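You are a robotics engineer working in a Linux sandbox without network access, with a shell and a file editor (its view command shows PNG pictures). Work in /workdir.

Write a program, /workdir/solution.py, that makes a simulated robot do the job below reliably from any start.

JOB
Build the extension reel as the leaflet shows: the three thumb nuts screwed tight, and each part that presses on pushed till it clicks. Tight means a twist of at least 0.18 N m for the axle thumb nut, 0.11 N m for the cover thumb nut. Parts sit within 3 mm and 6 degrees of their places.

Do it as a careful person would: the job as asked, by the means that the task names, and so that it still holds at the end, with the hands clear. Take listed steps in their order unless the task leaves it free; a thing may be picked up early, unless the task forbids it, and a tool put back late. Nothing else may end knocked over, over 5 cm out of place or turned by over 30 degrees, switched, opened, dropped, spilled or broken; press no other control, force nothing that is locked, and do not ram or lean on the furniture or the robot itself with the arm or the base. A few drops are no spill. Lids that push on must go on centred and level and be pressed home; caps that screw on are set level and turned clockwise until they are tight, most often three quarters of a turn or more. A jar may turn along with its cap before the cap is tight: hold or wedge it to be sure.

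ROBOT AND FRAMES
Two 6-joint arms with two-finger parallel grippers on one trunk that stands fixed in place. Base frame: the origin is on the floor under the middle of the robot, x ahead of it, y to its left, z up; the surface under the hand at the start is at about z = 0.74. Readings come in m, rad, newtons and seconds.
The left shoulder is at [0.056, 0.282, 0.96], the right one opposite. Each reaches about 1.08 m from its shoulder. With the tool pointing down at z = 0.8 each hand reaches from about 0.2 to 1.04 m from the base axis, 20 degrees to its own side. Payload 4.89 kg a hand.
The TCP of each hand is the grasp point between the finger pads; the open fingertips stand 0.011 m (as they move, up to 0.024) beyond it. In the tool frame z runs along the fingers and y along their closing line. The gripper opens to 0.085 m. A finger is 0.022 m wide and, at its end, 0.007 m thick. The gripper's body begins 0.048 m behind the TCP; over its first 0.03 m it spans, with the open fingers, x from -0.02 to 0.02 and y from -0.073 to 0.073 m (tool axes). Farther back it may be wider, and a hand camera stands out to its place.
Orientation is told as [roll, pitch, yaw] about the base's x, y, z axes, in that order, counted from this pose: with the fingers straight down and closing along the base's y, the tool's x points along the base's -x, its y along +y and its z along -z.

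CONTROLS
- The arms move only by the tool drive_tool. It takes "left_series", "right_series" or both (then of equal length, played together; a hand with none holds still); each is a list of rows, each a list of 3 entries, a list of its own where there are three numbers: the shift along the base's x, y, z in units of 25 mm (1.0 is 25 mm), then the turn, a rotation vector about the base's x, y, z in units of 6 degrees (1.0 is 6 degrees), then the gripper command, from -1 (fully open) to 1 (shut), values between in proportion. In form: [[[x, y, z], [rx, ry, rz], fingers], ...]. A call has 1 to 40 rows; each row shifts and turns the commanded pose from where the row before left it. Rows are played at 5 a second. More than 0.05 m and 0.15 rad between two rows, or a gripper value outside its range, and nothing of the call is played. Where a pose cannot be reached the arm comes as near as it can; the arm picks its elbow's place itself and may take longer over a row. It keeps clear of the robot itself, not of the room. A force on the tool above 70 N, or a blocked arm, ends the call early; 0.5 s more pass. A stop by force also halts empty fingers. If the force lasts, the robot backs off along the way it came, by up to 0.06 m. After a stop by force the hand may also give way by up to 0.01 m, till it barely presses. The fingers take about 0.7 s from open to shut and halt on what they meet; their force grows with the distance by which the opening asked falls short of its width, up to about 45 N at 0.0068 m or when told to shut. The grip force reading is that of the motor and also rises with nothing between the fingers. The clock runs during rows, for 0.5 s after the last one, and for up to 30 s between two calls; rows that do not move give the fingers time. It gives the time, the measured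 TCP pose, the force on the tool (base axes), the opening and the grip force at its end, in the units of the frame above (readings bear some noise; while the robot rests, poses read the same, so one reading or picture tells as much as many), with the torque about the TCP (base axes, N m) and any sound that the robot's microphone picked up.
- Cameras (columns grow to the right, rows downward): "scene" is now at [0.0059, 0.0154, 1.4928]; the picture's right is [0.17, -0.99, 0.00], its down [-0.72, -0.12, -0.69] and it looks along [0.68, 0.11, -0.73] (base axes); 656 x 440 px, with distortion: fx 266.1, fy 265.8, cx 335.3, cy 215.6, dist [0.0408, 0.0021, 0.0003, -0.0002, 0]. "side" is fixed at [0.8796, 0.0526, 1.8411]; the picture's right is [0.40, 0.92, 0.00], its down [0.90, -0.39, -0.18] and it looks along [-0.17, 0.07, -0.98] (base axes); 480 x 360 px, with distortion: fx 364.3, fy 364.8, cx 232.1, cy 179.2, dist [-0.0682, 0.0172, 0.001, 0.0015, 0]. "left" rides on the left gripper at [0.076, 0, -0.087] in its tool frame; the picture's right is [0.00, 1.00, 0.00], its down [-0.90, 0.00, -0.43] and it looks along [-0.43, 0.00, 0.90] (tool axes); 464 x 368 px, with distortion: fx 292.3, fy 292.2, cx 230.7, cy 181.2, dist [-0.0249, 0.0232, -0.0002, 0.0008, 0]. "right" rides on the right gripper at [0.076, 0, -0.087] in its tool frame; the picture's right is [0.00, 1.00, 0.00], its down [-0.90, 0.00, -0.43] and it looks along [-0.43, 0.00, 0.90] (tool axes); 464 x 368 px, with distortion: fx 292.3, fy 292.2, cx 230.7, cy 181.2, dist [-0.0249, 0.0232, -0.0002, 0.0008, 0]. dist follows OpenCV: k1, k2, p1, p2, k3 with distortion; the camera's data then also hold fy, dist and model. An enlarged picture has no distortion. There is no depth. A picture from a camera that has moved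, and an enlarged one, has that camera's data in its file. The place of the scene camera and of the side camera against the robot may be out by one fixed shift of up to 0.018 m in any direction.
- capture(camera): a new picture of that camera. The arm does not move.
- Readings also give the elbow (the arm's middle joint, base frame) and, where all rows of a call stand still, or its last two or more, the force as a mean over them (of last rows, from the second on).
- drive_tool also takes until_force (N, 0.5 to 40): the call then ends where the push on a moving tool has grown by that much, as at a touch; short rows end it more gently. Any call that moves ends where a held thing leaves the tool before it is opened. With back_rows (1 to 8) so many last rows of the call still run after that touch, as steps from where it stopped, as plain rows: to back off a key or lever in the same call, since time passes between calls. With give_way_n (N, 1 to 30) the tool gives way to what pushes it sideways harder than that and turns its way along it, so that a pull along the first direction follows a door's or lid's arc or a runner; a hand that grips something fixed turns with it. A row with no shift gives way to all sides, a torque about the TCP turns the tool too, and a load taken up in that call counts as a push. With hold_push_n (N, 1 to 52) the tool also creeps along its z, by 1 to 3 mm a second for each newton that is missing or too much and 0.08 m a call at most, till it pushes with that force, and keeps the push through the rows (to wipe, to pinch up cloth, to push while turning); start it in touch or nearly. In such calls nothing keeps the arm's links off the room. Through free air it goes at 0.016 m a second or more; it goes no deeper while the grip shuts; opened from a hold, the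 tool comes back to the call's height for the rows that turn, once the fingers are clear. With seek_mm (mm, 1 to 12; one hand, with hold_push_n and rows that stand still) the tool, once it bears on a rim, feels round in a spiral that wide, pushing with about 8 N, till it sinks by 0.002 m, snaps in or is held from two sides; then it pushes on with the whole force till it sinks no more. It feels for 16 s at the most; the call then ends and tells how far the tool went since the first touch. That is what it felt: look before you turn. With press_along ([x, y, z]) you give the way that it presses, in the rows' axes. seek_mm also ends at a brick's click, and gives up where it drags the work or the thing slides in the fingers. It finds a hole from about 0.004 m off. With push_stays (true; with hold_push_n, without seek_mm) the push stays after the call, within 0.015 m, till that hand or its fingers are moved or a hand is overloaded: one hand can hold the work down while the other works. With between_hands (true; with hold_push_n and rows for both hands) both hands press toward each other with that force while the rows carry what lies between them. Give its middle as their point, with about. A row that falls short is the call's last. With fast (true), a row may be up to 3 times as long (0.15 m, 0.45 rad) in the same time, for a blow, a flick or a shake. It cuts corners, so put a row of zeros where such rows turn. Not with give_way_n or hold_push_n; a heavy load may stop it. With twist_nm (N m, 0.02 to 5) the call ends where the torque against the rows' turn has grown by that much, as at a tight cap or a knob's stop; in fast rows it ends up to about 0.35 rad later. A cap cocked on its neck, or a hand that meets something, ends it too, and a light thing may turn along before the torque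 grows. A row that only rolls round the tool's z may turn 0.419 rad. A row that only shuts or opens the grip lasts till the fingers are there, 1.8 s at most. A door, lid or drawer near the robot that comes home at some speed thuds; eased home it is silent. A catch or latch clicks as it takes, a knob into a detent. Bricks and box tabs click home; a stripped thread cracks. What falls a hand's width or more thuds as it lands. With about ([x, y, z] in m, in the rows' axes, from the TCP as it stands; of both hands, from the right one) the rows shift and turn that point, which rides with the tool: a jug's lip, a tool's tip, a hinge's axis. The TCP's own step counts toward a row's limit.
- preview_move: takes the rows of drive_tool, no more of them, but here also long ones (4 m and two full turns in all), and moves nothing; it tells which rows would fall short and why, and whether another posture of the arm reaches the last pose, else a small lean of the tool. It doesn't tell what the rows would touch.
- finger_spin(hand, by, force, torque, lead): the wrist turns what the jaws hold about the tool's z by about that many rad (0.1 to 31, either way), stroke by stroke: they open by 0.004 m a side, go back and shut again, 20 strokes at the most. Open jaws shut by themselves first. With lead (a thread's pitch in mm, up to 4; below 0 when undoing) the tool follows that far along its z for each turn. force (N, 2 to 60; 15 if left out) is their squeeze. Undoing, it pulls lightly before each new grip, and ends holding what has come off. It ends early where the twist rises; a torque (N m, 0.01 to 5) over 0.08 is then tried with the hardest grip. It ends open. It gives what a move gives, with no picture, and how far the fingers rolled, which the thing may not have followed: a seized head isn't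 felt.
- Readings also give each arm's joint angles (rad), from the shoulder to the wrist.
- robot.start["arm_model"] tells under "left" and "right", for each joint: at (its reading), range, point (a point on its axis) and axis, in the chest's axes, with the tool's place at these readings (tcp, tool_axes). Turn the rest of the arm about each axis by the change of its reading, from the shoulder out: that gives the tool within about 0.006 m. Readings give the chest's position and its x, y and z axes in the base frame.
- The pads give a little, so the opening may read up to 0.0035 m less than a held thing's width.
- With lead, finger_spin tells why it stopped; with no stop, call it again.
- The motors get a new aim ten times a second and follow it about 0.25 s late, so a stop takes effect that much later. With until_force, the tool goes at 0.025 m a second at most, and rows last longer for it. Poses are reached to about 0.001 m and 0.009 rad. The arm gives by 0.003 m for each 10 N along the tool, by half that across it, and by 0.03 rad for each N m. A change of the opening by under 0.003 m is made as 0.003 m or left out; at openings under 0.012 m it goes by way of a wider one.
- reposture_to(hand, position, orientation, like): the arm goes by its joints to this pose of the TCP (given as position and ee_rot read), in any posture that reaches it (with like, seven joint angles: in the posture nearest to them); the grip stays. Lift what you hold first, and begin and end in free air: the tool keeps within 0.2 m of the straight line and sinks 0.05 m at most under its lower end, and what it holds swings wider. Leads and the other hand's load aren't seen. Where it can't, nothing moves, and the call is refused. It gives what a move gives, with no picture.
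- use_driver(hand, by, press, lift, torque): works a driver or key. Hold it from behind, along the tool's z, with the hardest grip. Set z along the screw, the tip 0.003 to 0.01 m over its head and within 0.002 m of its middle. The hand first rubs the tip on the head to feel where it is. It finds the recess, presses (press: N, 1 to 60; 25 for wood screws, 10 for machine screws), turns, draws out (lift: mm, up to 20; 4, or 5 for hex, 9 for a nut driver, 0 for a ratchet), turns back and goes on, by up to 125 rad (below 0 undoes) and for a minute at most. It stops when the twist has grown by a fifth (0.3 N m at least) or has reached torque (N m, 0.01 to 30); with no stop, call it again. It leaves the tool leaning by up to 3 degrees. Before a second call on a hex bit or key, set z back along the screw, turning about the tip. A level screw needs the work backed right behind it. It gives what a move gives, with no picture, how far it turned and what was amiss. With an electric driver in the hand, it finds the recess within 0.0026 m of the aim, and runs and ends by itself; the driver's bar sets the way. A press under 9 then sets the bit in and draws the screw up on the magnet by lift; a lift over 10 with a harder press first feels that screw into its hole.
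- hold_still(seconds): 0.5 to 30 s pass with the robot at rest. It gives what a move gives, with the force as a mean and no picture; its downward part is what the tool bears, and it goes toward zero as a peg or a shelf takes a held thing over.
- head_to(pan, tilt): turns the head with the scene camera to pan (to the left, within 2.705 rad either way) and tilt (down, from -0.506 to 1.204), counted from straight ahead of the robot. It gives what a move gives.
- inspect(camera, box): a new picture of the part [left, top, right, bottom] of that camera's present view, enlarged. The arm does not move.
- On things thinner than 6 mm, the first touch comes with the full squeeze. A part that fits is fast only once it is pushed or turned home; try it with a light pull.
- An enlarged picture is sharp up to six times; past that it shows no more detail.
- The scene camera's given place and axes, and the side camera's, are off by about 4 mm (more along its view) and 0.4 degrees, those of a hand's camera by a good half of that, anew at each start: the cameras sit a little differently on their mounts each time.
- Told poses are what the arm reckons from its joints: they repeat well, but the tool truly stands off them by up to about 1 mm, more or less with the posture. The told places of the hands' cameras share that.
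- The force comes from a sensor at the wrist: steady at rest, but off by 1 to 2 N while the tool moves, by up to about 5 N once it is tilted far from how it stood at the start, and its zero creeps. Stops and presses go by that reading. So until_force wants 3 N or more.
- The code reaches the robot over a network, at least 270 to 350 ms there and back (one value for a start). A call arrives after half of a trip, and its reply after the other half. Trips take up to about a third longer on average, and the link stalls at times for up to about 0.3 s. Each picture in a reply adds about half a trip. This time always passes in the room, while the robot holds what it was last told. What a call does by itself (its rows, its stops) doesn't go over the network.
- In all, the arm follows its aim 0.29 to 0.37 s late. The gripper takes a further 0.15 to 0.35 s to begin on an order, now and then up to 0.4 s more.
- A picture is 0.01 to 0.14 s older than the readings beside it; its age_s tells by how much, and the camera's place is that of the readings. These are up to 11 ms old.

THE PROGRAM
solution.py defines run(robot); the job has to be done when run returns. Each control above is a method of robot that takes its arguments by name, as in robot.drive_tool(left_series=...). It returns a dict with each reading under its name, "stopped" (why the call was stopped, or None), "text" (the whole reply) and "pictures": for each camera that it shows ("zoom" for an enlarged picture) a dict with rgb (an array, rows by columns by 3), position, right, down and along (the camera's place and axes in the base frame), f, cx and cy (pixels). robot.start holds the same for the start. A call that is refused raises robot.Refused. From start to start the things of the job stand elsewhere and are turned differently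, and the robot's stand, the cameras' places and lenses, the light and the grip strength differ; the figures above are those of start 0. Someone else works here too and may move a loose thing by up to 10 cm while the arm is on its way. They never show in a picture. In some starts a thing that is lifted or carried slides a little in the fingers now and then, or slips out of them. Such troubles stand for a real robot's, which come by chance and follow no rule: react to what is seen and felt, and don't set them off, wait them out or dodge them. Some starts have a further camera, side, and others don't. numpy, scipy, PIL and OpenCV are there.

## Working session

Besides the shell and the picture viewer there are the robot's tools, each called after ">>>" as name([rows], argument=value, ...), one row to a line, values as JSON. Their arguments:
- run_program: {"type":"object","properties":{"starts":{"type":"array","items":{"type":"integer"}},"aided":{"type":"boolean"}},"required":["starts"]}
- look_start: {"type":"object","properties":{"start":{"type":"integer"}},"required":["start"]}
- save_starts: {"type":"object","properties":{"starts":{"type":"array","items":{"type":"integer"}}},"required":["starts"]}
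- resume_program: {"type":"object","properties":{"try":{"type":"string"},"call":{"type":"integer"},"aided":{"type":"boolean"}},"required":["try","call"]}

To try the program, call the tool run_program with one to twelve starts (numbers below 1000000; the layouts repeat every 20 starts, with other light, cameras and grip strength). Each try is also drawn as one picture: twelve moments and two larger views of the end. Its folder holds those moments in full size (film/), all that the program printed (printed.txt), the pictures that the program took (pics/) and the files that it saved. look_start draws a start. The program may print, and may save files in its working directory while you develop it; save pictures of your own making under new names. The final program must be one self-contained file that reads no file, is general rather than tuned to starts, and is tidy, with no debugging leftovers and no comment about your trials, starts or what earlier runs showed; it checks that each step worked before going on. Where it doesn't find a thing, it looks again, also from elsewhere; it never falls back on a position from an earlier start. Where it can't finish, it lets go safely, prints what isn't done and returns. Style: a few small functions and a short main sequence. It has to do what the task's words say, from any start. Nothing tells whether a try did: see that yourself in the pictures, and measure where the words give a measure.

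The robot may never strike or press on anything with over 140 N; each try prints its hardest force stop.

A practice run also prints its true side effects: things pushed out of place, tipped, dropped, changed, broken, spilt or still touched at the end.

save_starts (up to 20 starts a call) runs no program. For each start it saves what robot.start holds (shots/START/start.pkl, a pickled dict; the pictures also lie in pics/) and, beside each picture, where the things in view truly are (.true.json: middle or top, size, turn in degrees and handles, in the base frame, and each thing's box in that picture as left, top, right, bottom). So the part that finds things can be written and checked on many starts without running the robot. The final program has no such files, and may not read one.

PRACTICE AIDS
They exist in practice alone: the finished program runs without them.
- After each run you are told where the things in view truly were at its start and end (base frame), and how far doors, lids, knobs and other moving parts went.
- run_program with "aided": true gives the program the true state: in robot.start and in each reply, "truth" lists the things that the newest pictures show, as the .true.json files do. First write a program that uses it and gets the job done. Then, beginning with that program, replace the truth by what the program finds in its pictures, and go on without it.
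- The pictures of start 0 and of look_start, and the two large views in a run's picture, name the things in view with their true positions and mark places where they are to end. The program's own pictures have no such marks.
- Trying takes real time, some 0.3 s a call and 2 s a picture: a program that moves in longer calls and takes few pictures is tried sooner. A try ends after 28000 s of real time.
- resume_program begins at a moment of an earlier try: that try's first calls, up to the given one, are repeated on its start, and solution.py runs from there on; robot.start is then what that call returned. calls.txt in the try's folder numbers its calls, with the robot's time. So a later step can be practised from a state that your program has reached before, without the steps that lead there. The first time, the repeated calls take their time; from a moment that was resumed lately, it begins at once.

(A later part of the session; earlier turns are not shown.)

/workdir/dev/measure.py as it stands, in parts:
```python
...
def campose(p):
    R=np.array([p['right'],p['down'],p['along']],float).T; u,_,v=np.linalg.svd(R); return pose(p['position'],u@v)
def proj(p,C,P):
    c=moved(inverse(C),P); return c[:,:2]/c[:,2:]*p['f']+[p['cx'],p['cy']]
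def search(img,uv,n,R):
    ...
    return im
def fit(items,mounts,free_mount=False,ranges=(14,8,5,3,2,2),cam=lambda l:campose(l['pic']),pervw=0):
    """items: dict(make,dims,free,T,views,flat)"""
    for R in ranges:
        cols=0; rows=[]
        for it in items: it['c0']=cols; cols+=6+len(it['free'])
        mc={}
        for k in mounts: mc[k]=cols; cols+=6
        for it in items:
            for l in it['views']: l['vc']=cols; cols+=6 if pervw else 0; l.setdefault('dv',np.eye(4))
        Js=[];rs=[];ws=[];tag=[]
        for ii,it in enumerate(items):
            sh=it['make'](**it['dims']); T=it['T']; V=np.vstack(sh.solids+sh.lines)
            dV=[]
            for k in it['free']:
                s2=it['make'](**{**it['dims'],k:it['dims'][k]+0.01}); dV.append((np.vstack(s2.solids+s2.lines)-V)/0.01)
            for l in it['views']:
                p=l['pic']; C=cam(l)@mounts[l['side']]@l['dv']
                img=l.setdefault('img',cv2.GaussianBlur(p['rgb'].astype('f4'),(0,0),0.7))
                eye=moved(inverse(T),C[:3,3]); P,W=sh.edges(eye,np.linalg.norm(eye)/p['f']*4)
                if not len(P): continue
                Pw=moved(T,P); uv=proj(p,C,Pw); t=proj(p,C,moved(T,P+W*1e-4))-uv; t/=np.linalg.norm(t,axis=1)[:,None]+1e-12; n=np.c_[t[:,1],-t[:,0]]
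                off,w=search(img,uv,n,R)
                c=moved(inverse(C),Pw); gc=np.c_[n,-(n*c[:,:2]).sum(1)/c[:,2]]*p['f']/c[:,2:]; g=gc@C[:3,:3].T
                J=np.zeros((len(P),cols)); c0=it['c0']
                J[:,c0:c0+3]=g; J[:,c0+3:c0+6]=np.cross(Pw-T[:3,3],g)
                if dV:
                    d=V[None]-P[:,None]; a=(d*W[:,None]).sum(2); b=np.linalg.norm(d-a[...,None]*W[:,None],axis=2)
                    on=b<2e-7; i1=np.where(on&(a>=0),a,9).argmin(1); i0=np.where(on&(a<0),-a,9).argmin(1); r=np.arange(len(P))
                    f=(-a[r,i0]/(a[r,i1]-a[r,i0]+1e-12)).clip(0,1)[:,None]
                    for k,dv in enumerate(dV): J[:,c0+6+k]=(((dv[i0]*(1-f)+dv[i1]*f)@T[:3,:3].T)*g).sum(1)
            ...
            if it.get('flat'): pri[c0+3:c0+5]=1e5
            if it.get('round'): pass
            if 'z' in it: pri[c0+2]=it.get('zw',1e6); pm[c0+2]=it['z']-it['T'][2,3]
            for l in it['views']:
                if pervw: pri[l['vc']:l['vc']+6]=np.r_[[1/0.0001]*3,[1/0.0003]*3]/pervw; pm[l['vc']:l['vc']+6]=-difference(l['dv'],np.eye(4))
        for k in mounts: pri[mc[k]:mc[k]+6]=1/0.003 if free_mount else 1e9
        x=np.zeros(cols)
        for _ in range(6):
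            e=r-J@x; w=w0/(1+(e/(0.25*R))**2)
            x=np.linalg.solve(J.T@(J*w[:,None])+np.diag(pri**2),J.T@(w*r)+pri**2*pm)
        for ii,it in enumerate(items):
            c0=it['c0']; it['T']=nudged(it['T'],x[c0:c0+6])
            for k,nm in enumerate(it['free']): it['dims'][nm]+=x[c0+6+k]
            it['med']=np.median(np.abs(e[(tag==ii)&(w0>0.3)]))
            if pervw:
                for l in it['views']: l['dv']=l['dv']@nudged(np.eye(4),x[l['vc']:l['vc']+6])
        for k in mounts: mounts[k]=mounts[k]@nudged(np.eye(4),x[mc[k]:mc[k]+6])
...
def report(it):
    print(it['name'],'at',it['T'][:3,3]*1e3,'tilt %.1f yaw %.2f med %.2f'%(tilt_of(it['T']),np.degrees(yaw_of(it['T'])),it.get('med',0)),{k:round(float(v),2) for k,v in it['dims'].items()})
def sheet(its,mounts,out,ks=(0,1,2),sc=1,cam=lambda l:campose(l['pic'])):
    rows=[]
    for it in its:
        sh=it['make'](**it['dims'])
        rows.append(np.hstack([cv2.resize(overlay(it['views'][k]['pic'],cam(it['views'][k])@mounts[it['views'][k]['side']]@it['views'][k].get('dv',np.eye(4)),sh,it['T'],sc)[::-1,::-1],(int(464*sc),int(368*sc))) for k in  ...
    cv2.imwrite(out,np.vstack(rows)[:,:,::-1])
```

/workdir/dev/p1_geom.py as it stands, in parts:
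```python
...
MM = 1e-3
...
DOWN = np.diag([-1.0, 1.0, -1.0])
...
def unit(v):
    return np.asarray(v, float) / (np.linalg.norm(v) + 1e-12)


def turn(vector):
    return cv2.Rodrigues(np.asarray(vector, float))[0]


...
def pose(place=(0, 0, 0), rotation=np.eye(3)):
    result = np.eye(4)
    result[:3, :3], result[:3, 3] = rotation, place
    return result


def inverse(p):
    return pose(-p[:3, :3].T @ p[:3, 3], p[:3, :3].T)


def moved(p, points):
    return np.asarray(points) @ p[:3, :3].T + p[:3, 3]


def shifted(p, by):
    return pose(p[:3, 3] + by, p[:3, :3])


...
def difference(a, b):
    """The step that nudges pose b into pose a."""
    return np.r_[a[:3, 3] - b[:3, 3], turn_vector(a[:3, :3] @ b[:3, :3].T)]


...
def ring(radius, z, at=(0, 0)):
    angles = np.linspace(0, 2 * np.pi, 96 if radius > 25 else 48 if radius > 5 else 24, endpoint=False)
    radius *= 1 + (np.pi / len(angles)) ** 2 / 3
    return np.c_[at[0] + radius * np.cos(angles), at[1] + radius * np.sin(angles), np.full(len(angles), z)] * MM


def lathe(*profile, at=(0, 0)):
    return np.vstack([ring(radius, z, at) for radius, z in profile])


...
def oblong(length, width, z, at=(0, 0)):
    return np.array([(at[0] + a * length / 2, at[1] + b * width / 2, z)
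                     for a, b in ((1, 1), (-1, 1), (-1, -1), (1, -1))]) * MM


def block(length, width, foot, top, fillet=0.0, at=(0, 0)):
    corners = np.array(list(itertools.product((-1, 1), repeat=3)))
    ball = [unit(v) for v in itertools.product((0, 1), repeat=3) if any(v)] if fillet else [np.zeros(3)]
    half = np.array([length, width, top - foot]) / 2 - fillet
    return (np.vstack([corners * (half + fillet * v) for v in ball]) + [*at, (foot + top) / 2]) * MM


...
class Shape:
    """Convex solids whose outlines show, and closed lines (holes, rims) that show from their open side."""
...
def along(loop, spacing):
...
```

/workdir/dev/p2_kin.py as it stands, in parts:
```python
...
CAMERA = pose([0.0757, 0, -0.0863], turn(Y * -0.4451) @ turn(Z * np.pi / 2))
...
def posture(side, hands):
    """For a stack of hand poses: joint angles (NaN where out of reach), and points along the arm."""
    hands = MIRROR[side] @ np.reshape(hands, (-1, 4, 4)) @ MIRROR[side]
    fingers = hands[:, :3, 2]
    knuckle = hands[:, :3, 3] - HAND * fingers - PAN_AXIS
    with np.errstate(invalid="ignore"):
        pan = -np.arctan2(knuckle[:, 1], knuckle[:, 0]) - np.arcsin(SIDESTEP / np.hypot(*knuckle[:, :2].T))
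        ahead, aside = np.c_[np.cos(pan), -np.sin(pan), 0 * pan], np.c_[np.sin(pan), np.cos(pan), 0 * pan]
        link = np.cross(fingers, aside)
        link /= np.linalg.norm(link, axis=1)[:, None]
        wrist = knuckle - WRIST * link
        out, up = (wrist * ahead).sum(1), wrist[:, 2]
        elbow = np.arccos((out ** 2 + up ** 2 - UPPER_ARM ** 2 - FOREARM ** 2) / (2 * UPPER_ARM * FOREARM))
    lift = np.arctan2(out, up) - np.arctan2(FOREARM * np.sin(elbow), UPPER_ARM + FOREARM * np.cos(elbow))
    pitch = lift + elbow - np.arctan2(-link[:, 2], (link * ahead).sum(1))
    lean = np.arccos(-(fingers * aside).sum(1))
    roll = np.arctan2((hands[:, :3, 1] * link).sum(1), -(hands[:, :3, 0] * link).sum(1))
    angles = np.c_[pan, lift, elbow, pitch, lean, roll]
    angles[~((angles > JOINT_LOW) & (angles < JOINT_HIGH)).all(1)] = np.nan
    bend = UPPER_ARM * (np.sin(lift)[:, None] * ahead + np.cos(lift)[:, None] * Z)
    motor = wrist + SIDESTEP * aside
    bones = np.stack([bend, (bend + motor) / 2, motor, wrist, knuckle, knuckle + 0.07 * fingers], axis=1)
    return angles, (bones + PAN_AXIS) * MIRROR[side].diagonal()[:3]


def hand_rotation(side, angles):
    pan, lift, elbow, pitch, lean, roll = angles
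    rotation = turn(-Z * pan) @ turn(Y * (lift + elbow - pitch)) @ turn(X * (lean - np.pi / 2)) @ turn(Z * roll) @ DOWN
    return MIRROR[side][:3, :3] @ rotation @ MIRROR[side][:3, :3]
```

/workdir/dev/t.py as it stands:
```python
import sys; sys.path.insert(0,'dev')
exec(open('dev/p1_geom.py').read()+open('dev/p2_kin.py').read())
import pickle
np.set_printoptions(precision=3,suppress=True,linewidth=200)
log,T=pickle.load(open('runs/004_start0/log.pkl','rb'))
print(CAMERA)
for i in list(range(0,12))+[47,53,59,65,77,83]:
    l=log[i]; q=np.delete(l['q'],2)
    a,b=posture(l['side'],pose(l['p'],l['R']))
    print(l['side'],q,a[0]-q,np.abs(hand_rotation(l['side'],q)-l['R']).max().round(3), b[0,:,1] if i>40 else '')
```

```bash
cd /workdir; sed -i 's/roll = np.arctan2((hands\[:, :3, 1\] \* link).sum(1), /roll = np.arctan2(-(hands[:, :3, 1] * link).sum(1), /' dev/p2_kin.py; python3 dev/t.py | head -6
cat > dev/arm0.py <<'E'
import pickle,time
class Arm:
    def __init__(self, robot, side):
        self.robot, self.side, self.reading, self.grip = robot, side, robot.start, -1.0
    def read(self, name): return np.array(self.reading[f"{self.side}_{name}"])
    @property
    def hand(self):
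        r,p,y=self.read("ee_rot"); return pose(self.read("position"), turn(Z*y)@turn(Y*p)@turn(X*r)@DOWN)
    def play(self, steps, **options):
        rows=[[list(s[:3]/0.025),list(s[3:]/np.radians(6)),self.grip] for s in steps]
        for i in range(0,len(rows),40):
            self.reading=self.robot.drive_tool(**{self.side+"_series":rows[i:i+40]},**options)
            if self.reading["stopped"]: break
        return self.reading["stopped"]
    def line(self,a,b):
        qa,qb=posture(self.side,[a,b])[0]
        if np.isnan(qa).any(): qa=np.delete(self.read('joint angles'),2)
        n=int(max(np.linalg.norm(b[:3,3]-a[:3,3])/0.04,np.abs(qb-qa)[3:].sum()/0.2,1))
        while True:
            ps=[a]+[pose(a[:3,3]+(b[:3,3]-a[:3,3])*t,hand_rotation(self.side,qa+(qb-qa)*t)) for t in np.arange(1,n)/n]+[b]
            st=np.array([difference(q,p) for p,q in zip(ps,ps[1:])])
            if np.linalg.norm(st[:,3:],axis=1).max()<0.145 and np.linalg.norm(st[:,:3],axis=1).max()<0.048: return list(st)
            n+=1
    def go(self,*goals,**k):
        ps=[self.hand,*goals]; st=[]
        for a,b in zip(ps,ps[1:]): st+=self.line(a,b)
        s=self.play(st+[np.zeros(6)],**k)
        if s: print('STOP',s)
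        return s
    def fingers(self,width):
        self.grip=float(np.clip(1-2*width/0.085,-1,1)); self.play([np.zeros(6)])
    def zoom(self,target,rad,log,name):
        c=moved(inverse(self.hand@CAMERA),target); u=230.7+292.3*c[0]/c[2]; v=181.2+292.3*c[1]/c[2]; r=max(292.3*rad/c[2],31)
        box=[max(0,u-r*1.26),max(0,v-r),min(464,u+r*1.26),min(368,v+r)]
        rr=self.robot.inspect(camera=self.side,box=[int(b) for b in box])
        log.append(dict(name=name,pic=rr['pictures']['zoom'],H=self.hand,side=self.side,target=target,q=self.read('joint angles')))
def viewpose(target,dist,yaw,pitch,off=(0,0)):
    R=turn(Z*yaw)@turn(Y*pitch)@DOWN; C=R@CAMERA[:3,:3]
    return pose(np.array(target)-dist*C@unit([off[0],off[1],1]),C)@inverse(CAMERA)
def okpose(side,H,by):
    a,b=posture(side,H)
    return not np.isnan(a).any() and b[0,:,1].min()>by-0.68+0.1 and b[0,:,2].min()>0.84
E
cat dev/p1_geom.py dev/p2_kin.py dev/arm0.py > solution.py; cat >> solution.py <<'E'
def run(robot):
    L=Arm(robot,'left'); R=Arm(robot,'right'); log=[]
    T=robot.start['truth']; tt={t['name']:np.array(t['centre']) for t in T}; b=tt['reel parts board']
    park={'left':pose([0.45,0.5,1.05],DOWN),'right':pose([0.45,-0.42,1.05],DOWN)}
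    R.go(park['right'])
    ax=tt['reel shell']*[1,1,0]+[-0.016,0,0.785]; cv=tt['drum cover']*[1,1,0]+[0,0,0.765]; dr=tt['reel drum']*[1,1,0]+[0,0,0.78]
    rng=np.random.default_rng(0)
    V=[(0.2,0,0.44,(0,0)),(0.17,0,0,(0,0)),(0.3,0,0,(0.3,-0.3)),(0.24,0,-0.6,(0,0)),(0.17,1.5,0,(0,0)),(0.26,1.5,0,(-0.3,-0.3)),(0.18,2.6,0,(0,0)),(0.18,-2.6,0,(0,0)),(0.17,-1.5,0,(0,0)),(0.24,-1.2,-0.5,(0,0)),(0.24,1.2,-0.5,(0,0))]
    jobs={L:[('axle',ax,[(0,0,0,0.02)]),('shell',ax,[(0.125,0.04,0,0.025),(0.125,-0.04,0,0.025),(-0.1,0,-0.01,0.025)]),('drum',dr,[(0,0,0,0.025),(0.056,0,0.02,0.02),(-0.056,0,0.02,0.02)])],
          R:[('axle',ax,[(0,0,0,0.02)]),('cover',cv,[(0,0,0,0.04),(0.056,0,-0.008,0.015),(-0.056,0,-0.008,0.015),(0,0.065,0,0.02),(0,-0.07,0,0.02)])]}
    for n in ('socket module','lead guide','bearing bush','axle thumb nut','axle washer'): jobs[L].append((n,tt[n],[(0,0,0,0.034 if 'sock' in n else 0.026)]))
    for n in ('cover thumb nut','thermal cutout','reset button','crank grip'): jobs[R].append((n,tt[n],[(0,0,0,0.02)]))
    jobs[R].append(('carrying handle',tt['carrying handle'],[(0,0,0,0.065)]))
    for h in (L,R):
        for n,c,subs in jobs[h]:
            for s in subs:
                t=c+s[:3]
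                for k,(d,yaw,pitch,off) in enumerate(V):
                    if n!='axle' and k in (5,6,7): continue
                    H=viewpose(t,d,yaw,pitch,off)
                    if not okpose(h.side,H,b[1]) or H[2,3]<0.835 or (H[0,3]>b[0]+0.11 and abs(H[1,3]-b[1])<0.3) or (H@CAMERA)[0,3]>b[0]+0.17: continue
                    h.go(H); h.zoom(t,s[3],log,n)
                    if n in('axle','cover','drum') and s[0]==0 and s[1]==0: h.zoom(t,0.11,log,n+'_wide')
            h.go(shifted(h.hand,Z*0.05))
        h.go(park[h.side])
    # gripper pictures
    R.go(pose([0.55,-0.15,1.0],turn(Z*np.pi/2)@DOWN))
    tgt=np.array([0.55,-0.15,1.06])
    for nm,Rr in (('front',turn(Z*np.pi/2)@DOWN),('side',DOWN)):
        R.go(pose([0.55,-0.15,1.0],Rr))
        H=viewpose(tgt,0.33,-np.pi/2,-1.0); print(posture('left',H)[0]); L.go(H)
        for w in (0.085,0.05,0.025,0.0):
            R.fingers(w); L.zoom(tgt,0.11,log,f'grip_{nm}_{w}'); log[-1]['other']=R.hand; log[-1]['w']=R.read('grip_width')
            if nm=='side': break
    L.go(park['left'])
    # finger tip height
    for w in (0.085,0.07,0.055,0.04,0.025,0.012,0.0):
        R.fingers(w); R.go(pose([b[0]-0.09,b[1]-0.2,0.9],DOWN),pose([b[0]-0.09,b[1]-0.2,0.785],DOWN))
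        s=R.play([np.r_[0,0,-0.001,0,0,0]]*30,until_force=4)
        print(w,R.read('grip_width'),R.read('position'),R.read('contact_force'),s)
        R.play([np.r_[0,0,0.02,0,0,0]])
    pickle.dump((log,T),open('log.pkl','wb'))
E
```

```text
[[ 0.    -0.903 -0.431  0.076]
 [ 1.     0.     0.     0.   ]
 [ 0.    -0.431  0.903 -0.086]
 [ 0.     0.     0.     1.   ]]
left [-0.25   1.248  0.302  1.122  1.676 -0.225] [nan nan nan nan nan nan] 0.002 
left [-0.405  0.597  1.979  3.14   1.347 -0.34 ] [-0.     0.    -0.002 -0.004  0.    -0.002] 0.002 
```

>>> run_program(starts=[12], aided=true)

```text
start 12: the program ran to its end; ended at 594 s after 307 calls; force stops 0; side effects: none; picture: runs/005_start12/film.png
truly, at the start (base frame, m): bearing bush middle [0.922, 0.317, 0.753], turned -42.0 degrees; reel drum middle [0.793, 0.2, 0.781], turned -90.0 degrees; axle washer middle [0.783, 0.337, 0.761], turned -90.0 degrees; drum cover middle [0.788, -0.245, 0.763], turned -90.0 degrees; axle thumb nut middle [0.641, 0.338, 0.759], turned 89.0 degrees; lead guide middle [0.634, 0.272, 0.758], turned -166.0 degrees; cover thumb nut middle [0.663, -0.188, 0.764], turned -73.0 degrees; cover thumb nut middle [0.684, -0.412, 0.764], turned -55.0 degrees; thermal cutout middle [0.66, -0.459, 0.748], turned 167.0 degrees; reset button middle [0.853, -0.379, 0.758], turned 28.0 degrees; socket module middle [0.687, 0.416, 0.754], turned 52.0 degrees; crank grip middle [0.935, -0.357, 0.75], turned 43.0 degrees; carrying handle middle [0.85, -0.454, 0.75], turned -168.0 degrees; reel shell middle [0.753, -0.02, 0.778], turned -90.0 degrees; reel parts board middle [0.748, -0.02, 0.755], turned -90.0 degrees
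truly, at the end (base frame, m): bearing bush middle [0.922, 0.317, 0.753], turned -42.0 degrees; reel drum middle [0.793, 0.2, 0.781], turned -90.0 degrees; axle washer middle [0.783, 0.337, 0.761], turned -90.0 degrees; drum cover middle [0.788, -0.245, 0.763], turned -90.0 degrees; axle thumb nut middle [0.641, 0.338, 0.759], turned 89.0 degrees; lead guide middle [0.634, 0.272, 0.758], turned -166.0 degrees; cover thumb nut middle [0.664, -0.21, 0.762], turned 1.0 degrees; cover thumb nut middle [0.684, -0.412, 0.764], turned -55.0 degrees; thermal cutout middle [0.66, -0.459, 0.748], turned 167.0 degrees; reset button middle [0.853, -0.379, 0.758], turned 28.0 degrees; socket module middle [0.687, 0.416, 0.754], turned 52.0 degrees; crank grip middle [0.935, -0.357, 0.75], turned 43.0 degrees; carrying handle middle [0.85, -0.454, 0.75], turned -168.0 degrees; reel parts board middle [0.748, -0.02, 0.755], turned -90.0 degrees; reel shell middle [0.753, -0.02, 0.778], turned -90.0 degrees; reel leaflet middle [1.03, 0.011, 0.873], turned -92.0 degrees
[[ 0.03751908  0.06977132  1.86787916  1.99600295  0.57189143 -1.50143427]]
[[ 0.03751908  0.06977132  1.86787916  1.99600295  0.57189143 -1.50143427]]
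0.085 0.0851 [ 0.6578 -0.2191  0.7629] [ 0.1 -0.6  1.4] stopped in row 26 (right hand): the force on the tool changed by as much as was asked; the commanded pose now lies on the row's line, as far along as the tool got
0.07 0.0707 [ 0.6584 -0.2191  0.791 ] [-2.3  0.   6.6] stopped in row 5 (right hand): the force on the tool changed by as much as was asked; the commanded pose now lies on the row's line, as far along as the tool got
0.055 0.056 [ 0.6579 -0.2156  0.7934] [-3.  -0.4  5.6] stopped in row 4 (right hand): the force on the tool changed by as much as was asked; the commanded pose now lies on the row's line, as far along as the tool got
0.04 0.0432 [ 0.6591 -0.2208  0.7768] [-1.3 -1.9  5.7] stopped in row 14 (right hand): the force on the tool changed by as much as was asked; the commanded pose now lies on the row's line, as far along as the tool got
0.025 0.0248 [ 0.659  -0.2194  0.795 ] [-2.2 -1.   5.8] stopped in row 4 (right hand): the force on the tool changed by as much as was asked; the commanded pose now lies on the row's line, as far along as the tool got
0.012 0.0115 [ 0.6597 -0.2195  0.7957] [-1.3 -1.1  5.6] stopped in row 4 (right hand): the force on the tool changed by as much as was asked; the commanded pose now lies on the row's line, as far along as the tool got
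0.0 0.0 [ 0.6594 -0.2199  0.7954] [-1.5 -0.6  3.8] stopped in row 4 (right hand): the force on the tool changed by as much as was asked; the commanded pose now lies on the row's line, as far along as the tool got
```

```bash
cd /workdir; python3 -c "
import pickle,cv2,numpy as np,collections
log,T=pickle.load(open('runs/005_start12/log.pkl','rb'))
print(collections.Counter((l['name'],l['side']) for l in log))
import sys; sys.path.insert(0,'dev')
from measure import *
ims=[]
for l in log:
    if l['name'].startswith('grip'):
        p=l['pic']; im=(255*(p['rgb']/255.)**0.45).astype(np.uint8).copy(); C=campose(p); H=l['other']
        front='front' in l['name']
        for a in range(-80,81,20):
            for z in range(-160,41,20):
                u,v=proj(p,C,moved(H,[[0,a*MM,z*MM] if front else [a*MM,0,z*MM]]))[0]; cv2.circle(im,(int(u),int(v)),2 if (a or z) else 4,(255,0,255) if a and z else (0,255,0),-1)
        ims.append(cv2.resize(im[::-1,::-1],(464,368))); print(l['w'])
ims.append(ims[0]*0)
cv2.imwrite('m.png',np.vstack([np.hstack(ims[:3]),np.hstack(ims[3:6])])[:,:,::-1])
"
```

```text
Counter({('cover', 'right'): 23, ('drum', 'left'): 21, ('shell', 'left'): 12, ('axle', 'right'): 9, ('axle_wide', 'right'): 9, ('axle', 'left'): 8, ('axle_wide', 'left'): 8, ('drum_wide', 'left'): 7, ('socket module', 'left'): 5, ('lead guide', 'left'): 5, ('axle thumb nut', 'left'): 5, ('axle washer', 'left'): 5, ('cover_wide', 'right'): 5, ('cover thumb nut', 'right'): 4, ('thermal cutout', 'right'): 3, ('reset button', 'right'): 3, ('bearing bush', 'left'): 2, ('carrying handle', 'right'): 2, ('crank grip', 'right'): 1, ('grip_front_0.085', 'left'): 1, ('grip_front_0.05', 'left'): 1, ('grip_front_0.025', 'left'): 1, ('grip_front_0.0', 'left'): 1, ('grip_side_0.085', 'left'):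 1})
0.0851
0.0504
0.0253
0.0
0.0851
```

View /workdir/m.png

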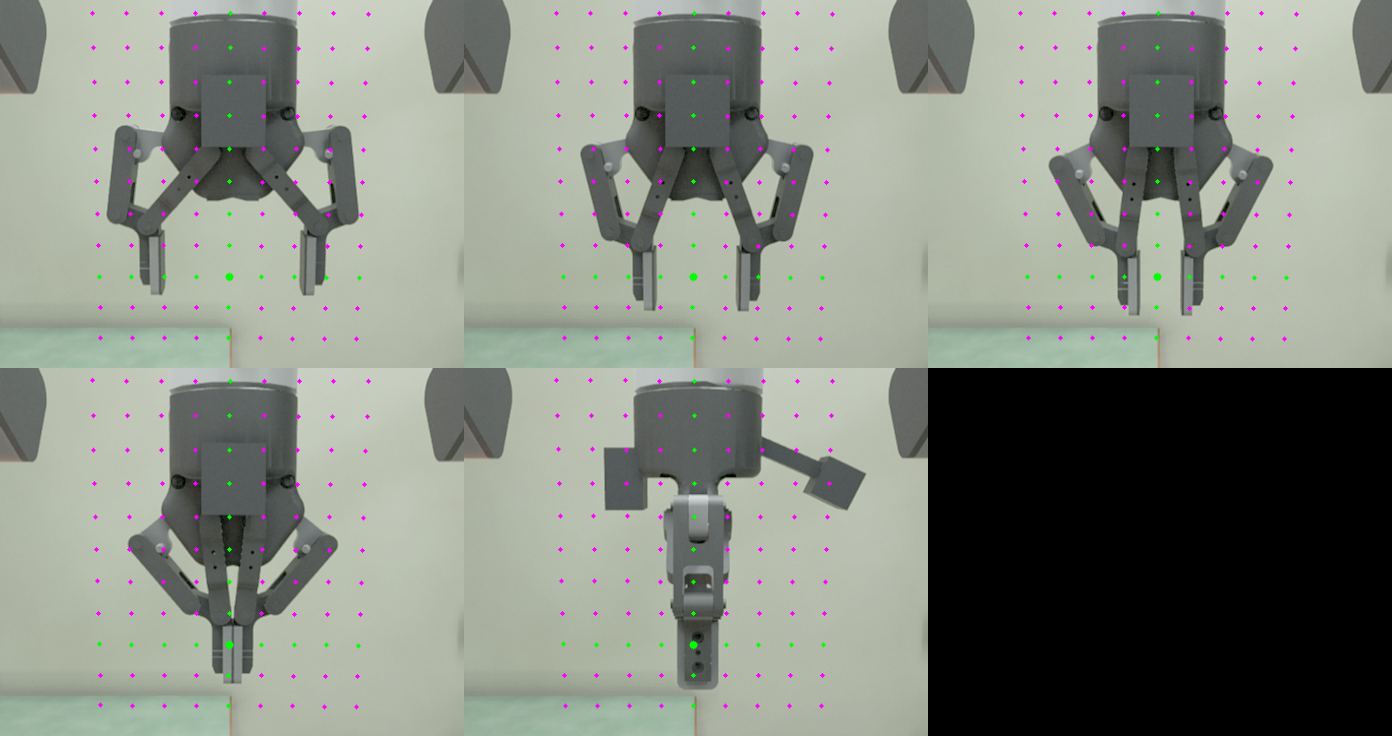

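```bash
cd /workdir; cat > dev/m2.py <<'E'
import sys; sys.path.insert(0,'dev')
from measure import *
log,TR=pickle.load(open('runs/005_start12/log.pkl','rb'))
def Rz(d): return turn(Z*np.radians(d))
def item(names,make,dims,place,R=np.eye(3),**k):
    return dict(name=names[0],make=make,dims=dict(dims),free=list(dims),T=pose(place,R),views=[l for l in log if l['name'] in names],**k)
if __name__=='__main__':
    ls=[l for l in log if l['name']=='axle'][:4]+[l for l in log if l['name']=='shell'][:12:3]+[l for l in log if l['name']=='drum'][3:21:5]+[l for l in log if l['name']=='cover'][3:23:5]
    ims=[cv2.resize((255*(l['pic']['rgb']/255.)**0.5).astype(np.uint8)[::-1,::-1],(370,294),interpolation=cv2.INTER_AREA) for l in ls]
    cv2.imwrite('m.png',np.vstack([np.hstack(ims[i:i+4]) for i in range(0,16,4)])[:,:,::-1])
E
python3 dev/m2.py
```

```text
(no output)
```

View /workdir/m.png

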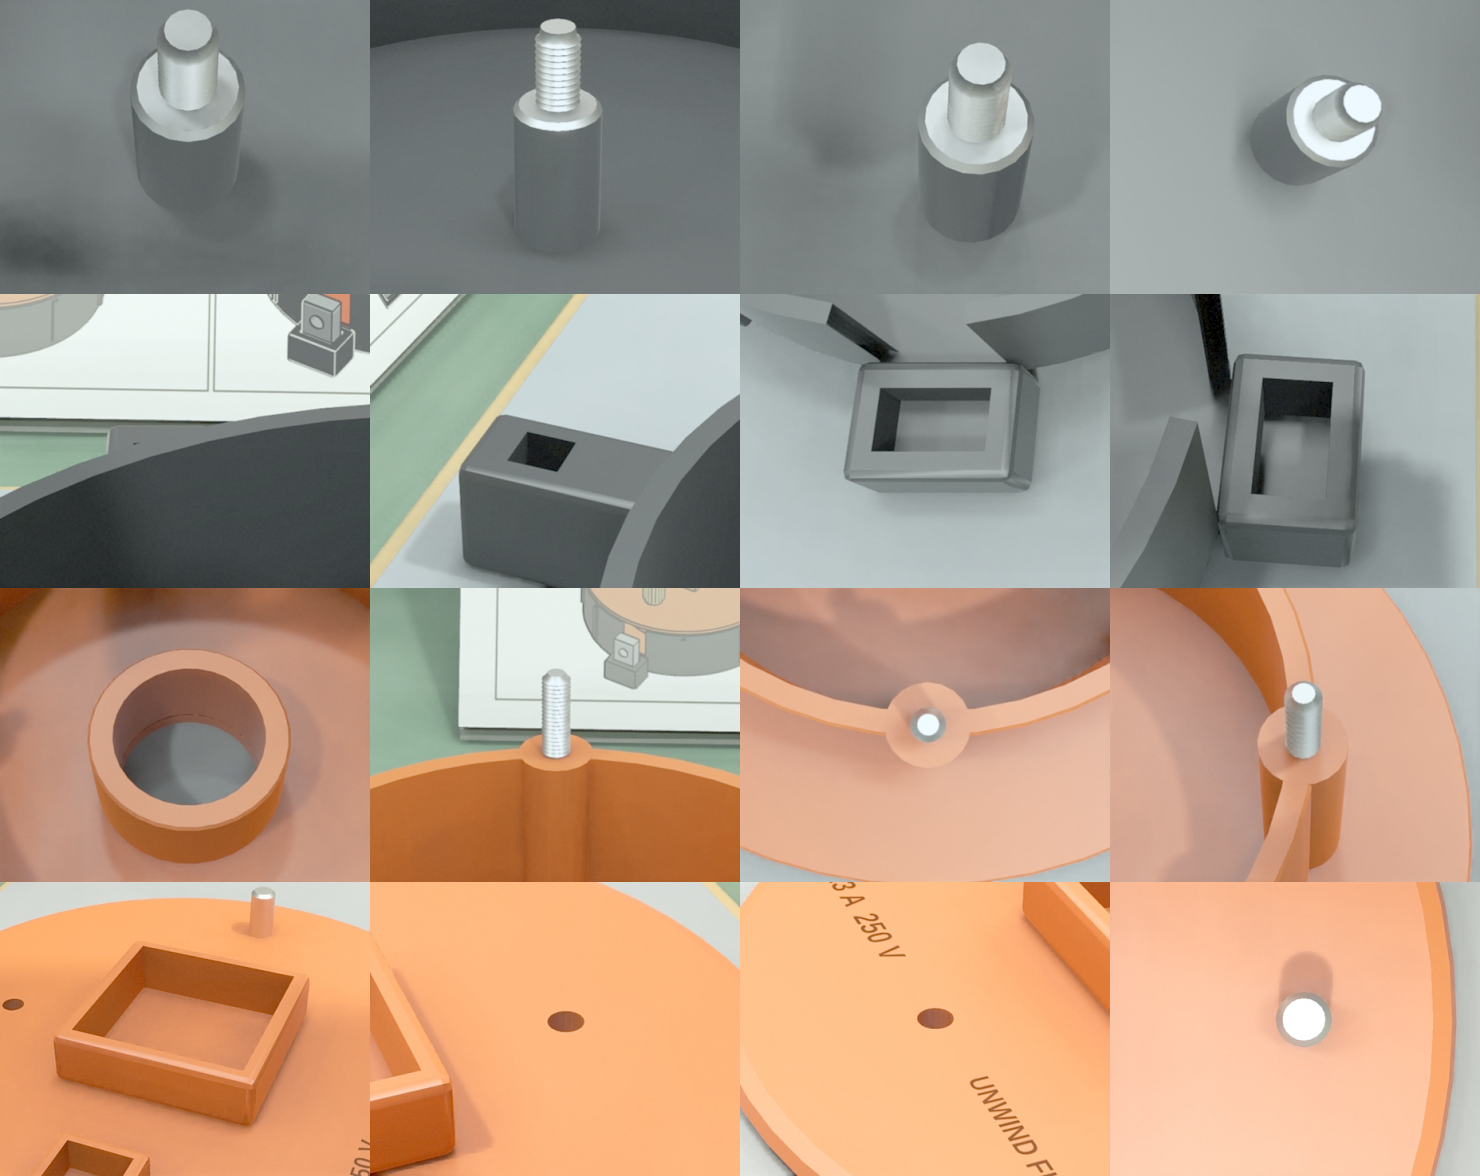

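```bash
cd /workdir; python3 - <<'E'
s=open('dev/measure.py').read()
s=s.replace("off,w=search(img,uv,n,R)","ppm=p['f']/np.linalg.norm(C[:3,3]-Pw.mean(0))*MM; Rp=max(2,round(R*ppm)); off,w=search(img,uv,n,Rp); ss.append(np.full(len(P),Rp))")
s=s.replace("Js=[];rs=[]","ss=[];Js=[];rs=[]").replace("(e/(0.25*R))","(e/(0.25*np.concatenate(ss)))").replace("ranges=(14,8,5,3,2,2)","ranges=(2,1.4,1,.7,.5,.3,.3)")
s=s.replace("if not len(P): continue","""uv=proj(p,C,moved(T,P)); ins=(uv>3).all(1)&(uv<np.array(img.shape[1::-1])-4).all(1); P,W=P[ins],W[ins]
                if not len(P): continue""")
s=s.replace("dV.append((np.vstack(s2.solids+s2.lines)-V)/0.01)","dV.append((np.vstack(s2.solids+s2.lines)-V)/0.01)")
open('dev/measure.py','w').write(s)
E
cat > dev/m3.py <<'E'
import sys; sys.path.insert(0,'dev')
from m2 import *
drum=lambda rf,hf,ro,ri,hw,rh,rb,hh,s,rs,hs,rt,ch: Shape([lathe((rf,0),(rf,hf)),lathe((rs,hw),(rs,hs-ch),(rt,hs),at=(s,0)),lathe((rs,hw),(rs,hs-ch),(rt,hs),at=(-s,0)),lathe((rh,hf),(rh,hh))],[ring(ro,hw),ring(ri,hw),ring(rb,hh),ring(rt,hs,(s,0)),ring(rt,hs,(-s,0))])
cover=lambda r,h,s,rh,po,pi,hp,cy,cxo,cyo,cxi,cyi,hc,py,rp,hpin,rt,rc: Shape([lathe((r,0),(r,h-1.5),(rc,h)),lathe((rp,h),(rp,hpin-0.8),(rt,hpin),at=(0,-py)),block(po,po,h,hp,1),block(cxo,cyo,h,hc,1,(0,cy))],[ring(rh,h,(s,0)),ring(rh,h,(-s,0)),oblong(pi,pi,hp),oblong(cxi,cyi,hc,(0,cy)),ring(rt,hpin,(0,-py))])
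shell=lambda ro,ri,hw,ra,ha,rs,hs,rt,ex,ey,el,ew,eh,gx,gl,gw,gh,rc: Shape([lathe((ra,3),(ra,ha-1),(rc,ha)),lathe((rs,ha),(rs,hs-1),(rt,hs))],[ring(ro,hw),ring(ri,hw),ring(rt,hs),oblong(el,ew,eh,(ex,ey)),oblong(el,ew,eh,(ex,-ey)),oblong(gl,gw,gh,(-gx,0))])
its=[item(['drum','drum_wide'],drum,dict(rf=84.5,hf=3,ro=57.5,ri=53.7,hw=41,rh=17.3,rb=13.3,hh=23,s=56,rs=2.5,hs=57,rt=1.5,ch=1),[.7925,.2,.752],flat=1,z=.752),
item(['cover','cover_wide'],cover,dict(r=94,h=4,s=56,rh=3,po=55,pi=47,hp=20,cy=65,cxo=23,cyo=27,cxi=17,cyi=21,hc=14,py=70,rp=3.5,hpin=21,rt=2.7,rc=92),[.788,-.245,.752],flat=1,z=.752),
item(['axle','axle_wide','shell'],shell,dict(ro=92,ri=88.5,hw=45,ra=8,ha=35,rs=4,hs=53,rt=3,ex=122,ey=45,el=10,ew=10,eh=28,gx=103,gl=12.6,gw=22.6,gh=20,rc=7),[.738,-.02,.752],flat=1,z=.752)]
mounts=dict(left=np.eye(4),right=np.eye(4))
if __name__=='__main__':
    fr=[it['free'] for it in its]
    for it in its: it['free']=[]
    print(fit(its,mounts,True,ranges=(3,2,1.5,1)))
    for it,f in zip(its,fr): it['free']=f
    print(fit(its,mounts,True,ranges=(1.5,1.5,1,1,.7,.7,.5,.5,.3,.3)))
    for it in its: report(it)
    for k in mounts: print(k,difference(mounts[k],np.eye(4))*1e3)
    w=[i for i,l in enumerate(its[2]['views']) if l['name']=='axle_wide']; s=[i for i,l in enumerate(its[2]['views']) if l['name']=='shell']
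    sheet([its[2]],mounts,'a.png',sc=1,ks=(w[0],w[3],0)); sheet([its[2]],mounts,'b.png',sc=1,ks=(s[1],s[3],s[6]));sheet(its[:2],mounts,'c.png',sc=1,ks=(0,1,4))
    cv2.imwrite('m.png',np.vstack([cv2.imread(n+'.png') for n in 'abc']))
    pickle.dump(([(it['dims'],it['T']) for it in its],mounts),open('dev/m3.pkl','wb'))
E
time python3 dev/m3.py
```

```text
1.218673813986381
0.5914607742217834
drum at [792.358 200.446 752.   ] tilt 0.0 yaw -0.01 med 0.50 {'rf': 84.93, 'hf': 2.36, 'ro': 57.41, 'ri': 53.84, 'hw': 40.82, 'rh': 17.51, 'rb': 13.47, 'hh': 22.37, 's': 56.02, 'rs': 2.46, 'hs': 56.89, 'rt': 1.49, 'ch': 1.4}
cover at [ 789.168 -244.515  752.   ] tilt 0.0 yaw -0.01 med 0.55 {'r': 93.85, 'h': 4.59, 's': 55.79, 'rh': 3.21, 'po': 54.26, 'pi': 46.74, 'hp': 20.22, 'cy': 66.21, 'cxo': 22.48, 'cyo': 26.79, 'cxi': 16.74, 'cyi': 20.64, 'hc': 14.18, 'py': 70.06, 'rp': 3.98, 'hpin': 21.25, 'rt': 3.01, 'rc': 92.45}
axle at [738.567 -19.443 752.   ] tilt 0.0 yaw 0.07 med 1.01 {'ro': 92.0, 'ri': 87.52, 'hw': 44.92, 'ra': 7.52, 'ha': 35.84, 'rs': 3.77, 'hs': 52.96, 'rt': 2.7, 'ex': 120.89, 'ey': 44.79, 'el': 8.39, 'ew': 7.85, 'eh': 29.95, 'gx': 103.67, 'gl': 13.94, 'gw': 22.64, 'gh': 21.12, 'rc': 6.44}
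left [ 1.125 -0.603 -0.338  5.24   2.016 -1.322]
right [ 2.065 -1.105 -2.671 -2.013  0.252 -7.213]
real	0m27.924s
user	0m45.580s
sys	0m0.664s
```

View /workdir/m.png

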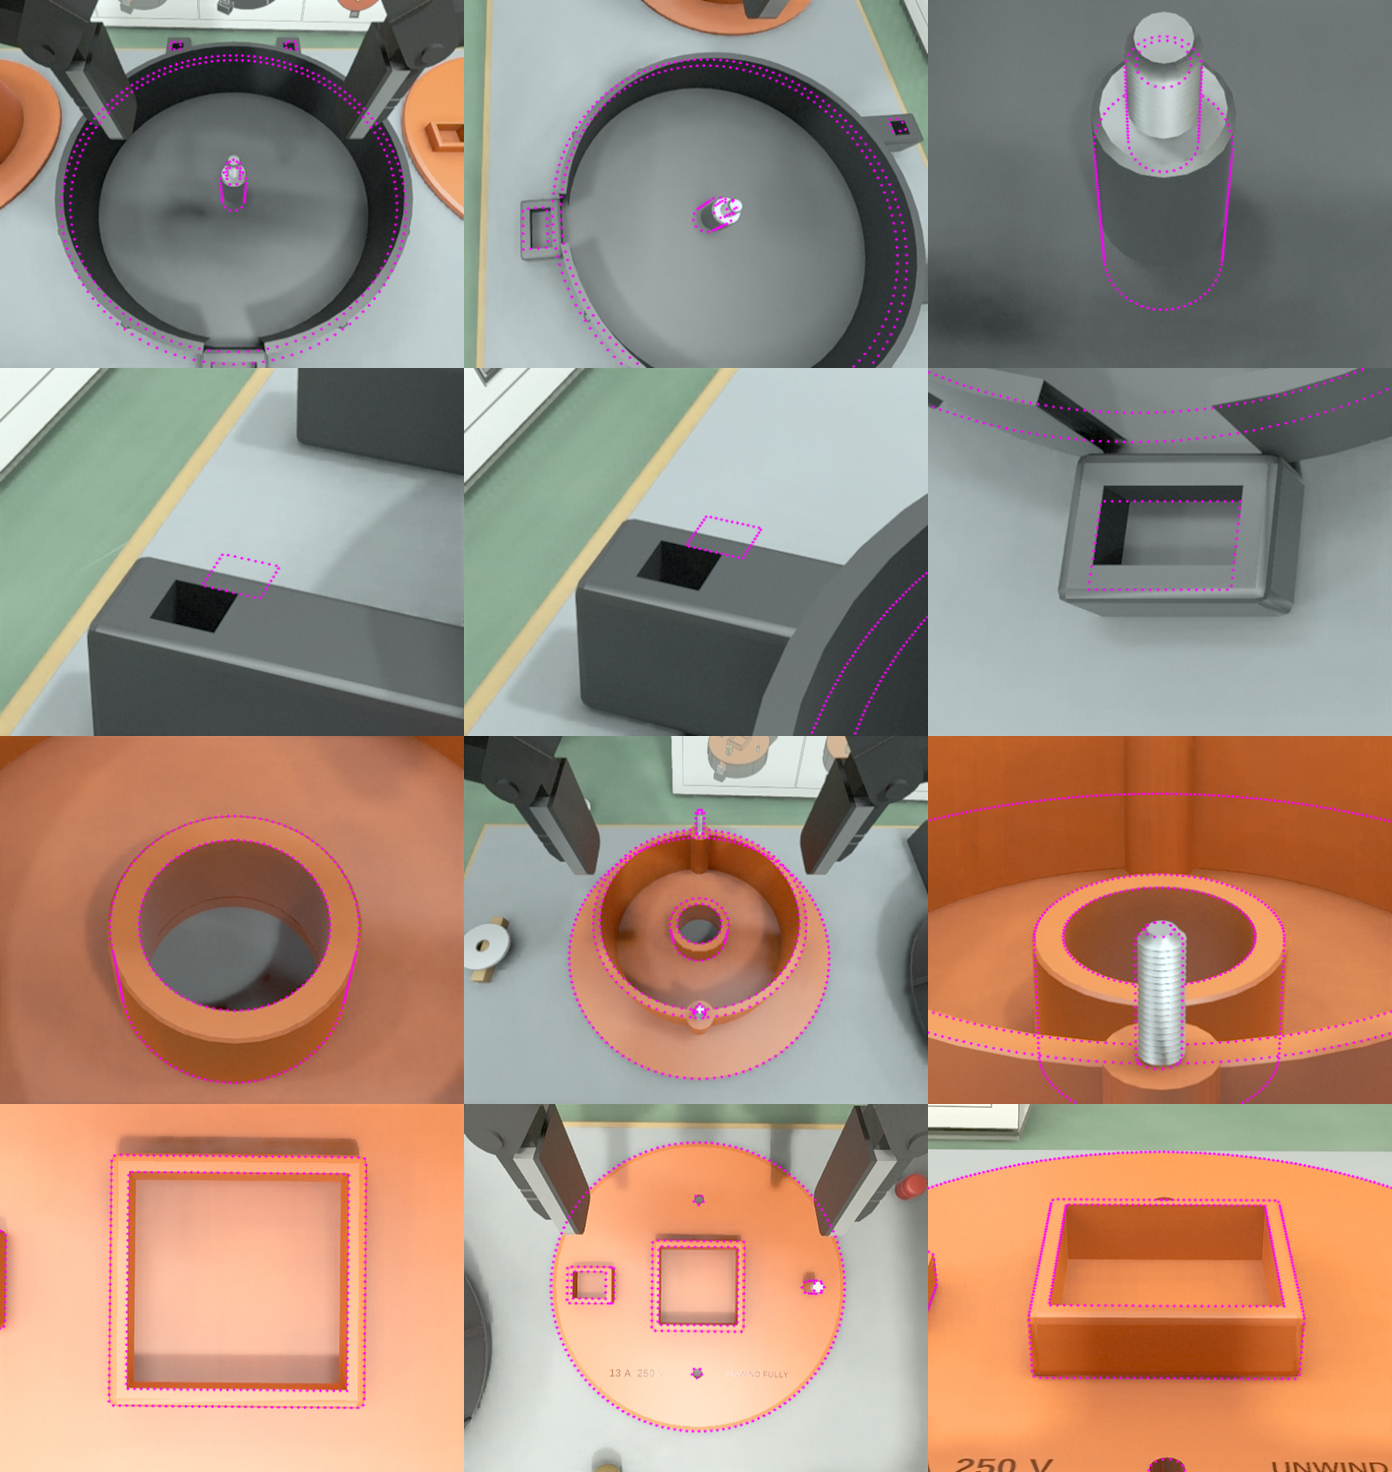

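```bash
cd /workdir; cat > dev/m4.py <<'E'
import sys; sys.path.insert(0,'dev')
from m3 import *
import m3
D,mounts=pickle.load(open('dev/m3.pkl','rb'))
for it,(d,T) in zip(its,D): it['dims']=d; it['T']=T
print(fit(its[:2],mounts,True,ranges=(.7,.5,.3)))
sh=its[2]; sh['T']=pose([.7428,-.0197,.752])
def score(it,P):
    tot=0
    for l in it['views']:
        if 'g' not in l:
            g=cv2.GaussianBlur(np.sqrt(l['pic']['rgb'].mean(2)).astype('f4'),(0,0),2.5); g=np.hypot(*np.gradient(g)); l['g']=g/(g+0.05)
        uv=proj(l['pic'],campose(l['pic'])@mounts[l['side']],moved(it['T'],P.reshape(-1,3))).astype('f4').reshape(len(P),-1,2)
        tot=tot+cv2.remap(l['g'],uv[...,0],uv[...,1],cv2.INTER_LINEAR).mean(1)
    return tot
G=np.array(list(itertools.product(np.arange(118,134,.7),np.arange(38,52,.7),np.arange(15,36,.7))))
o=along(oblong(8.6,8.6,0),0.002)[0]
s=score(sh,np.concatenate([o+G[:,None]*MM,o+G[:,None]*MM*[1,-1,1]],1)); e=G[s.argmax()]; print(e)
G=np.array(list(itertools.product(np.arange(-112,-98,.5),[0],np.arange(12,30,.5))))
s=score(sh,along(oblong(12.6,22.6,0),0.002)[0]+G[:,None]*MM); g=G[s.argmax()]; print(g)
sh['dims'].update(ro=93.5,ri=89.5,hw=45,ex=e[0],ey=e[1],eh=e[2],el=8.6,ew=8.6,gx=-g[0],gh=g[2],gl=12.6,gw=22.6,ra=8,rs=4,rt=3,rc=7,ha=33,hs=53)
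print(fit(its,mounts,True,ranges=(2,1.5,1.5,1,1,.7,.7,.5,.5,.3,.3)))
for it in its: report(it)
for k in mounts: print(k,difference(mounts[k],np.eye(4))*1e3)
w=[i for i,l in enumerate(its[2]['views']) if l['name']=='axle_wide']; s=[i for i,l in enumerate(its[2]['views']) if l['name']=='shell']
sheet([its[2]],mounts,'a.png',sc=1,ks=(w[0],w[3],2)); sheet([its[2]],mounts,'b.png',sc=1,ks=(s[1],s[3],s[6]))
cv2.imwrite('m.png',np.vstack([cv2.imread(n+'.png') for n in 'ab']))
pickle.dump(([(it['dims'],it['T']) for it in its],mounts),open('dev/m4.pkl','wb'))
print('with per-view freedom',fit(its,mounts,True,ranges=(.5,.3,.3),pervw=3))
for it in its: report(it)
E
time python3 dev/m4.py
```

```text
0.5377523108901866
[120.8  42.9  28.3]
[-104.5    0.    21. ]
0.6274129977794709
drum at [792.349 200.44  752.   ] tilt 0.0 yaw -0.02 med 0.50 {'rf': 84.96, 'hf': 2.3, 'ro': 57.42, 'ri': 53.85, 'hw': 40.79, 'rh': 17.52, 'rb': 13.48, 'hh': 22.34, 's': 56.03, 'rs': 2.46, 'hs': 56.86, 'rt': 1.5, 'ch': 1.42}
cover at [ 789.113 -244.548  752.   ] tilt 0.0 yaw -0.01 med 0.55 {'r': 93.62, 'h': 4.58, 's': 56.01, 'rh': 3.13, 'po': 54.19, 'pi': 46.72, 'hp': 20.03, 'cy': 66.23, 'cxo': 22.54, 'cyo': 26.75, 'cxi': 16.71, 'cyi': 20.66, 'hc': 13.97, 'py': 69.93, 'rp': 3.97, 'hpin': 21.05, 'rt': 3.01, 'rc': 92.01}
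axle at [742.846 -19.424 752.   ] tilt 0.0 yaw 0.08 med 1.08 {'ro': 94.61, 'ri': 90.19, 'hw': 44.38, 'ra': 7.69, 'ha': 34.87, 'rs': 3.81, 'hs': 50.75, 'rt': 3.01, 'ex': 120.88, 'ey': 42.33, 'el': 9.43, 'ew': 8.67, 'eh': 28.26, 'gx': 104.75, 'gl': 12.68, 'gw': 22.64, 'gh': 21.07, 'rc': 7.24}
left [ 1.088 -0.64  -0.353  5.182  2.132 -1.285]
right [ 2.588 -0.828 -2.278 -0.14  -1.729 -7.364]
with per-view freedom 0.2787010344186538
drum at [792.293 200.296 752.   ] tilt 0.0 yaw 0.04 med 0.21 {'rf': 84.82, 'hf': 2.38, 'ro': 57.32, 'ri': 53.77, 'hw': 40.85, 'rh': 17.43, 'rb': 13.46, 'hh': 22.44, 's': 55.88, 'rs': 2.48, 'hs': 56.86, 'rt': 1.5, 'ch': 1.24}
cover at [ 789.014 -244.6    752.   ] tilt 0.0 yaw 0.02 med 0.23 {'r': 93.72, 'h': 4.81, 's': 56.22, 'rh': 3.22, 'po': 54.18, 'pi': 46.77, 'hp': 20.48, 'cy': 66.21, 'cxo': 22.57, 'cyo': 26.74, 'cxi': 16.74, 'cyi': 20.74, 'hc': 14.45, 'py': 70.02, 'rp': 3.97, 'hpin': 21.54, 'rt': 3.0, 'rc': 92.61}
axle at [742.924 -19.461 752.   ] tilt 0.0 yaw 0.07 med 0.66 {'ro': 94.79, 'ri': 90.22, 'hw': 44.61, 'ra': 7.9, 'ha': 34.64, 'rs': 3.92, 'hs': 50.35, 'rt': 3.0, 'ex': 120.67, 'ey': 42.66, 'el': 9.33, 'ew': 8.57, 'eh': 28.85, 'gx': 104.65, 'gl': 12.68, 'gw': 22.67, 'gh': 20.73, 'rc': 7.14}
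real	0m49.173s
user	1m15.533s
sys	0m2.258s
```

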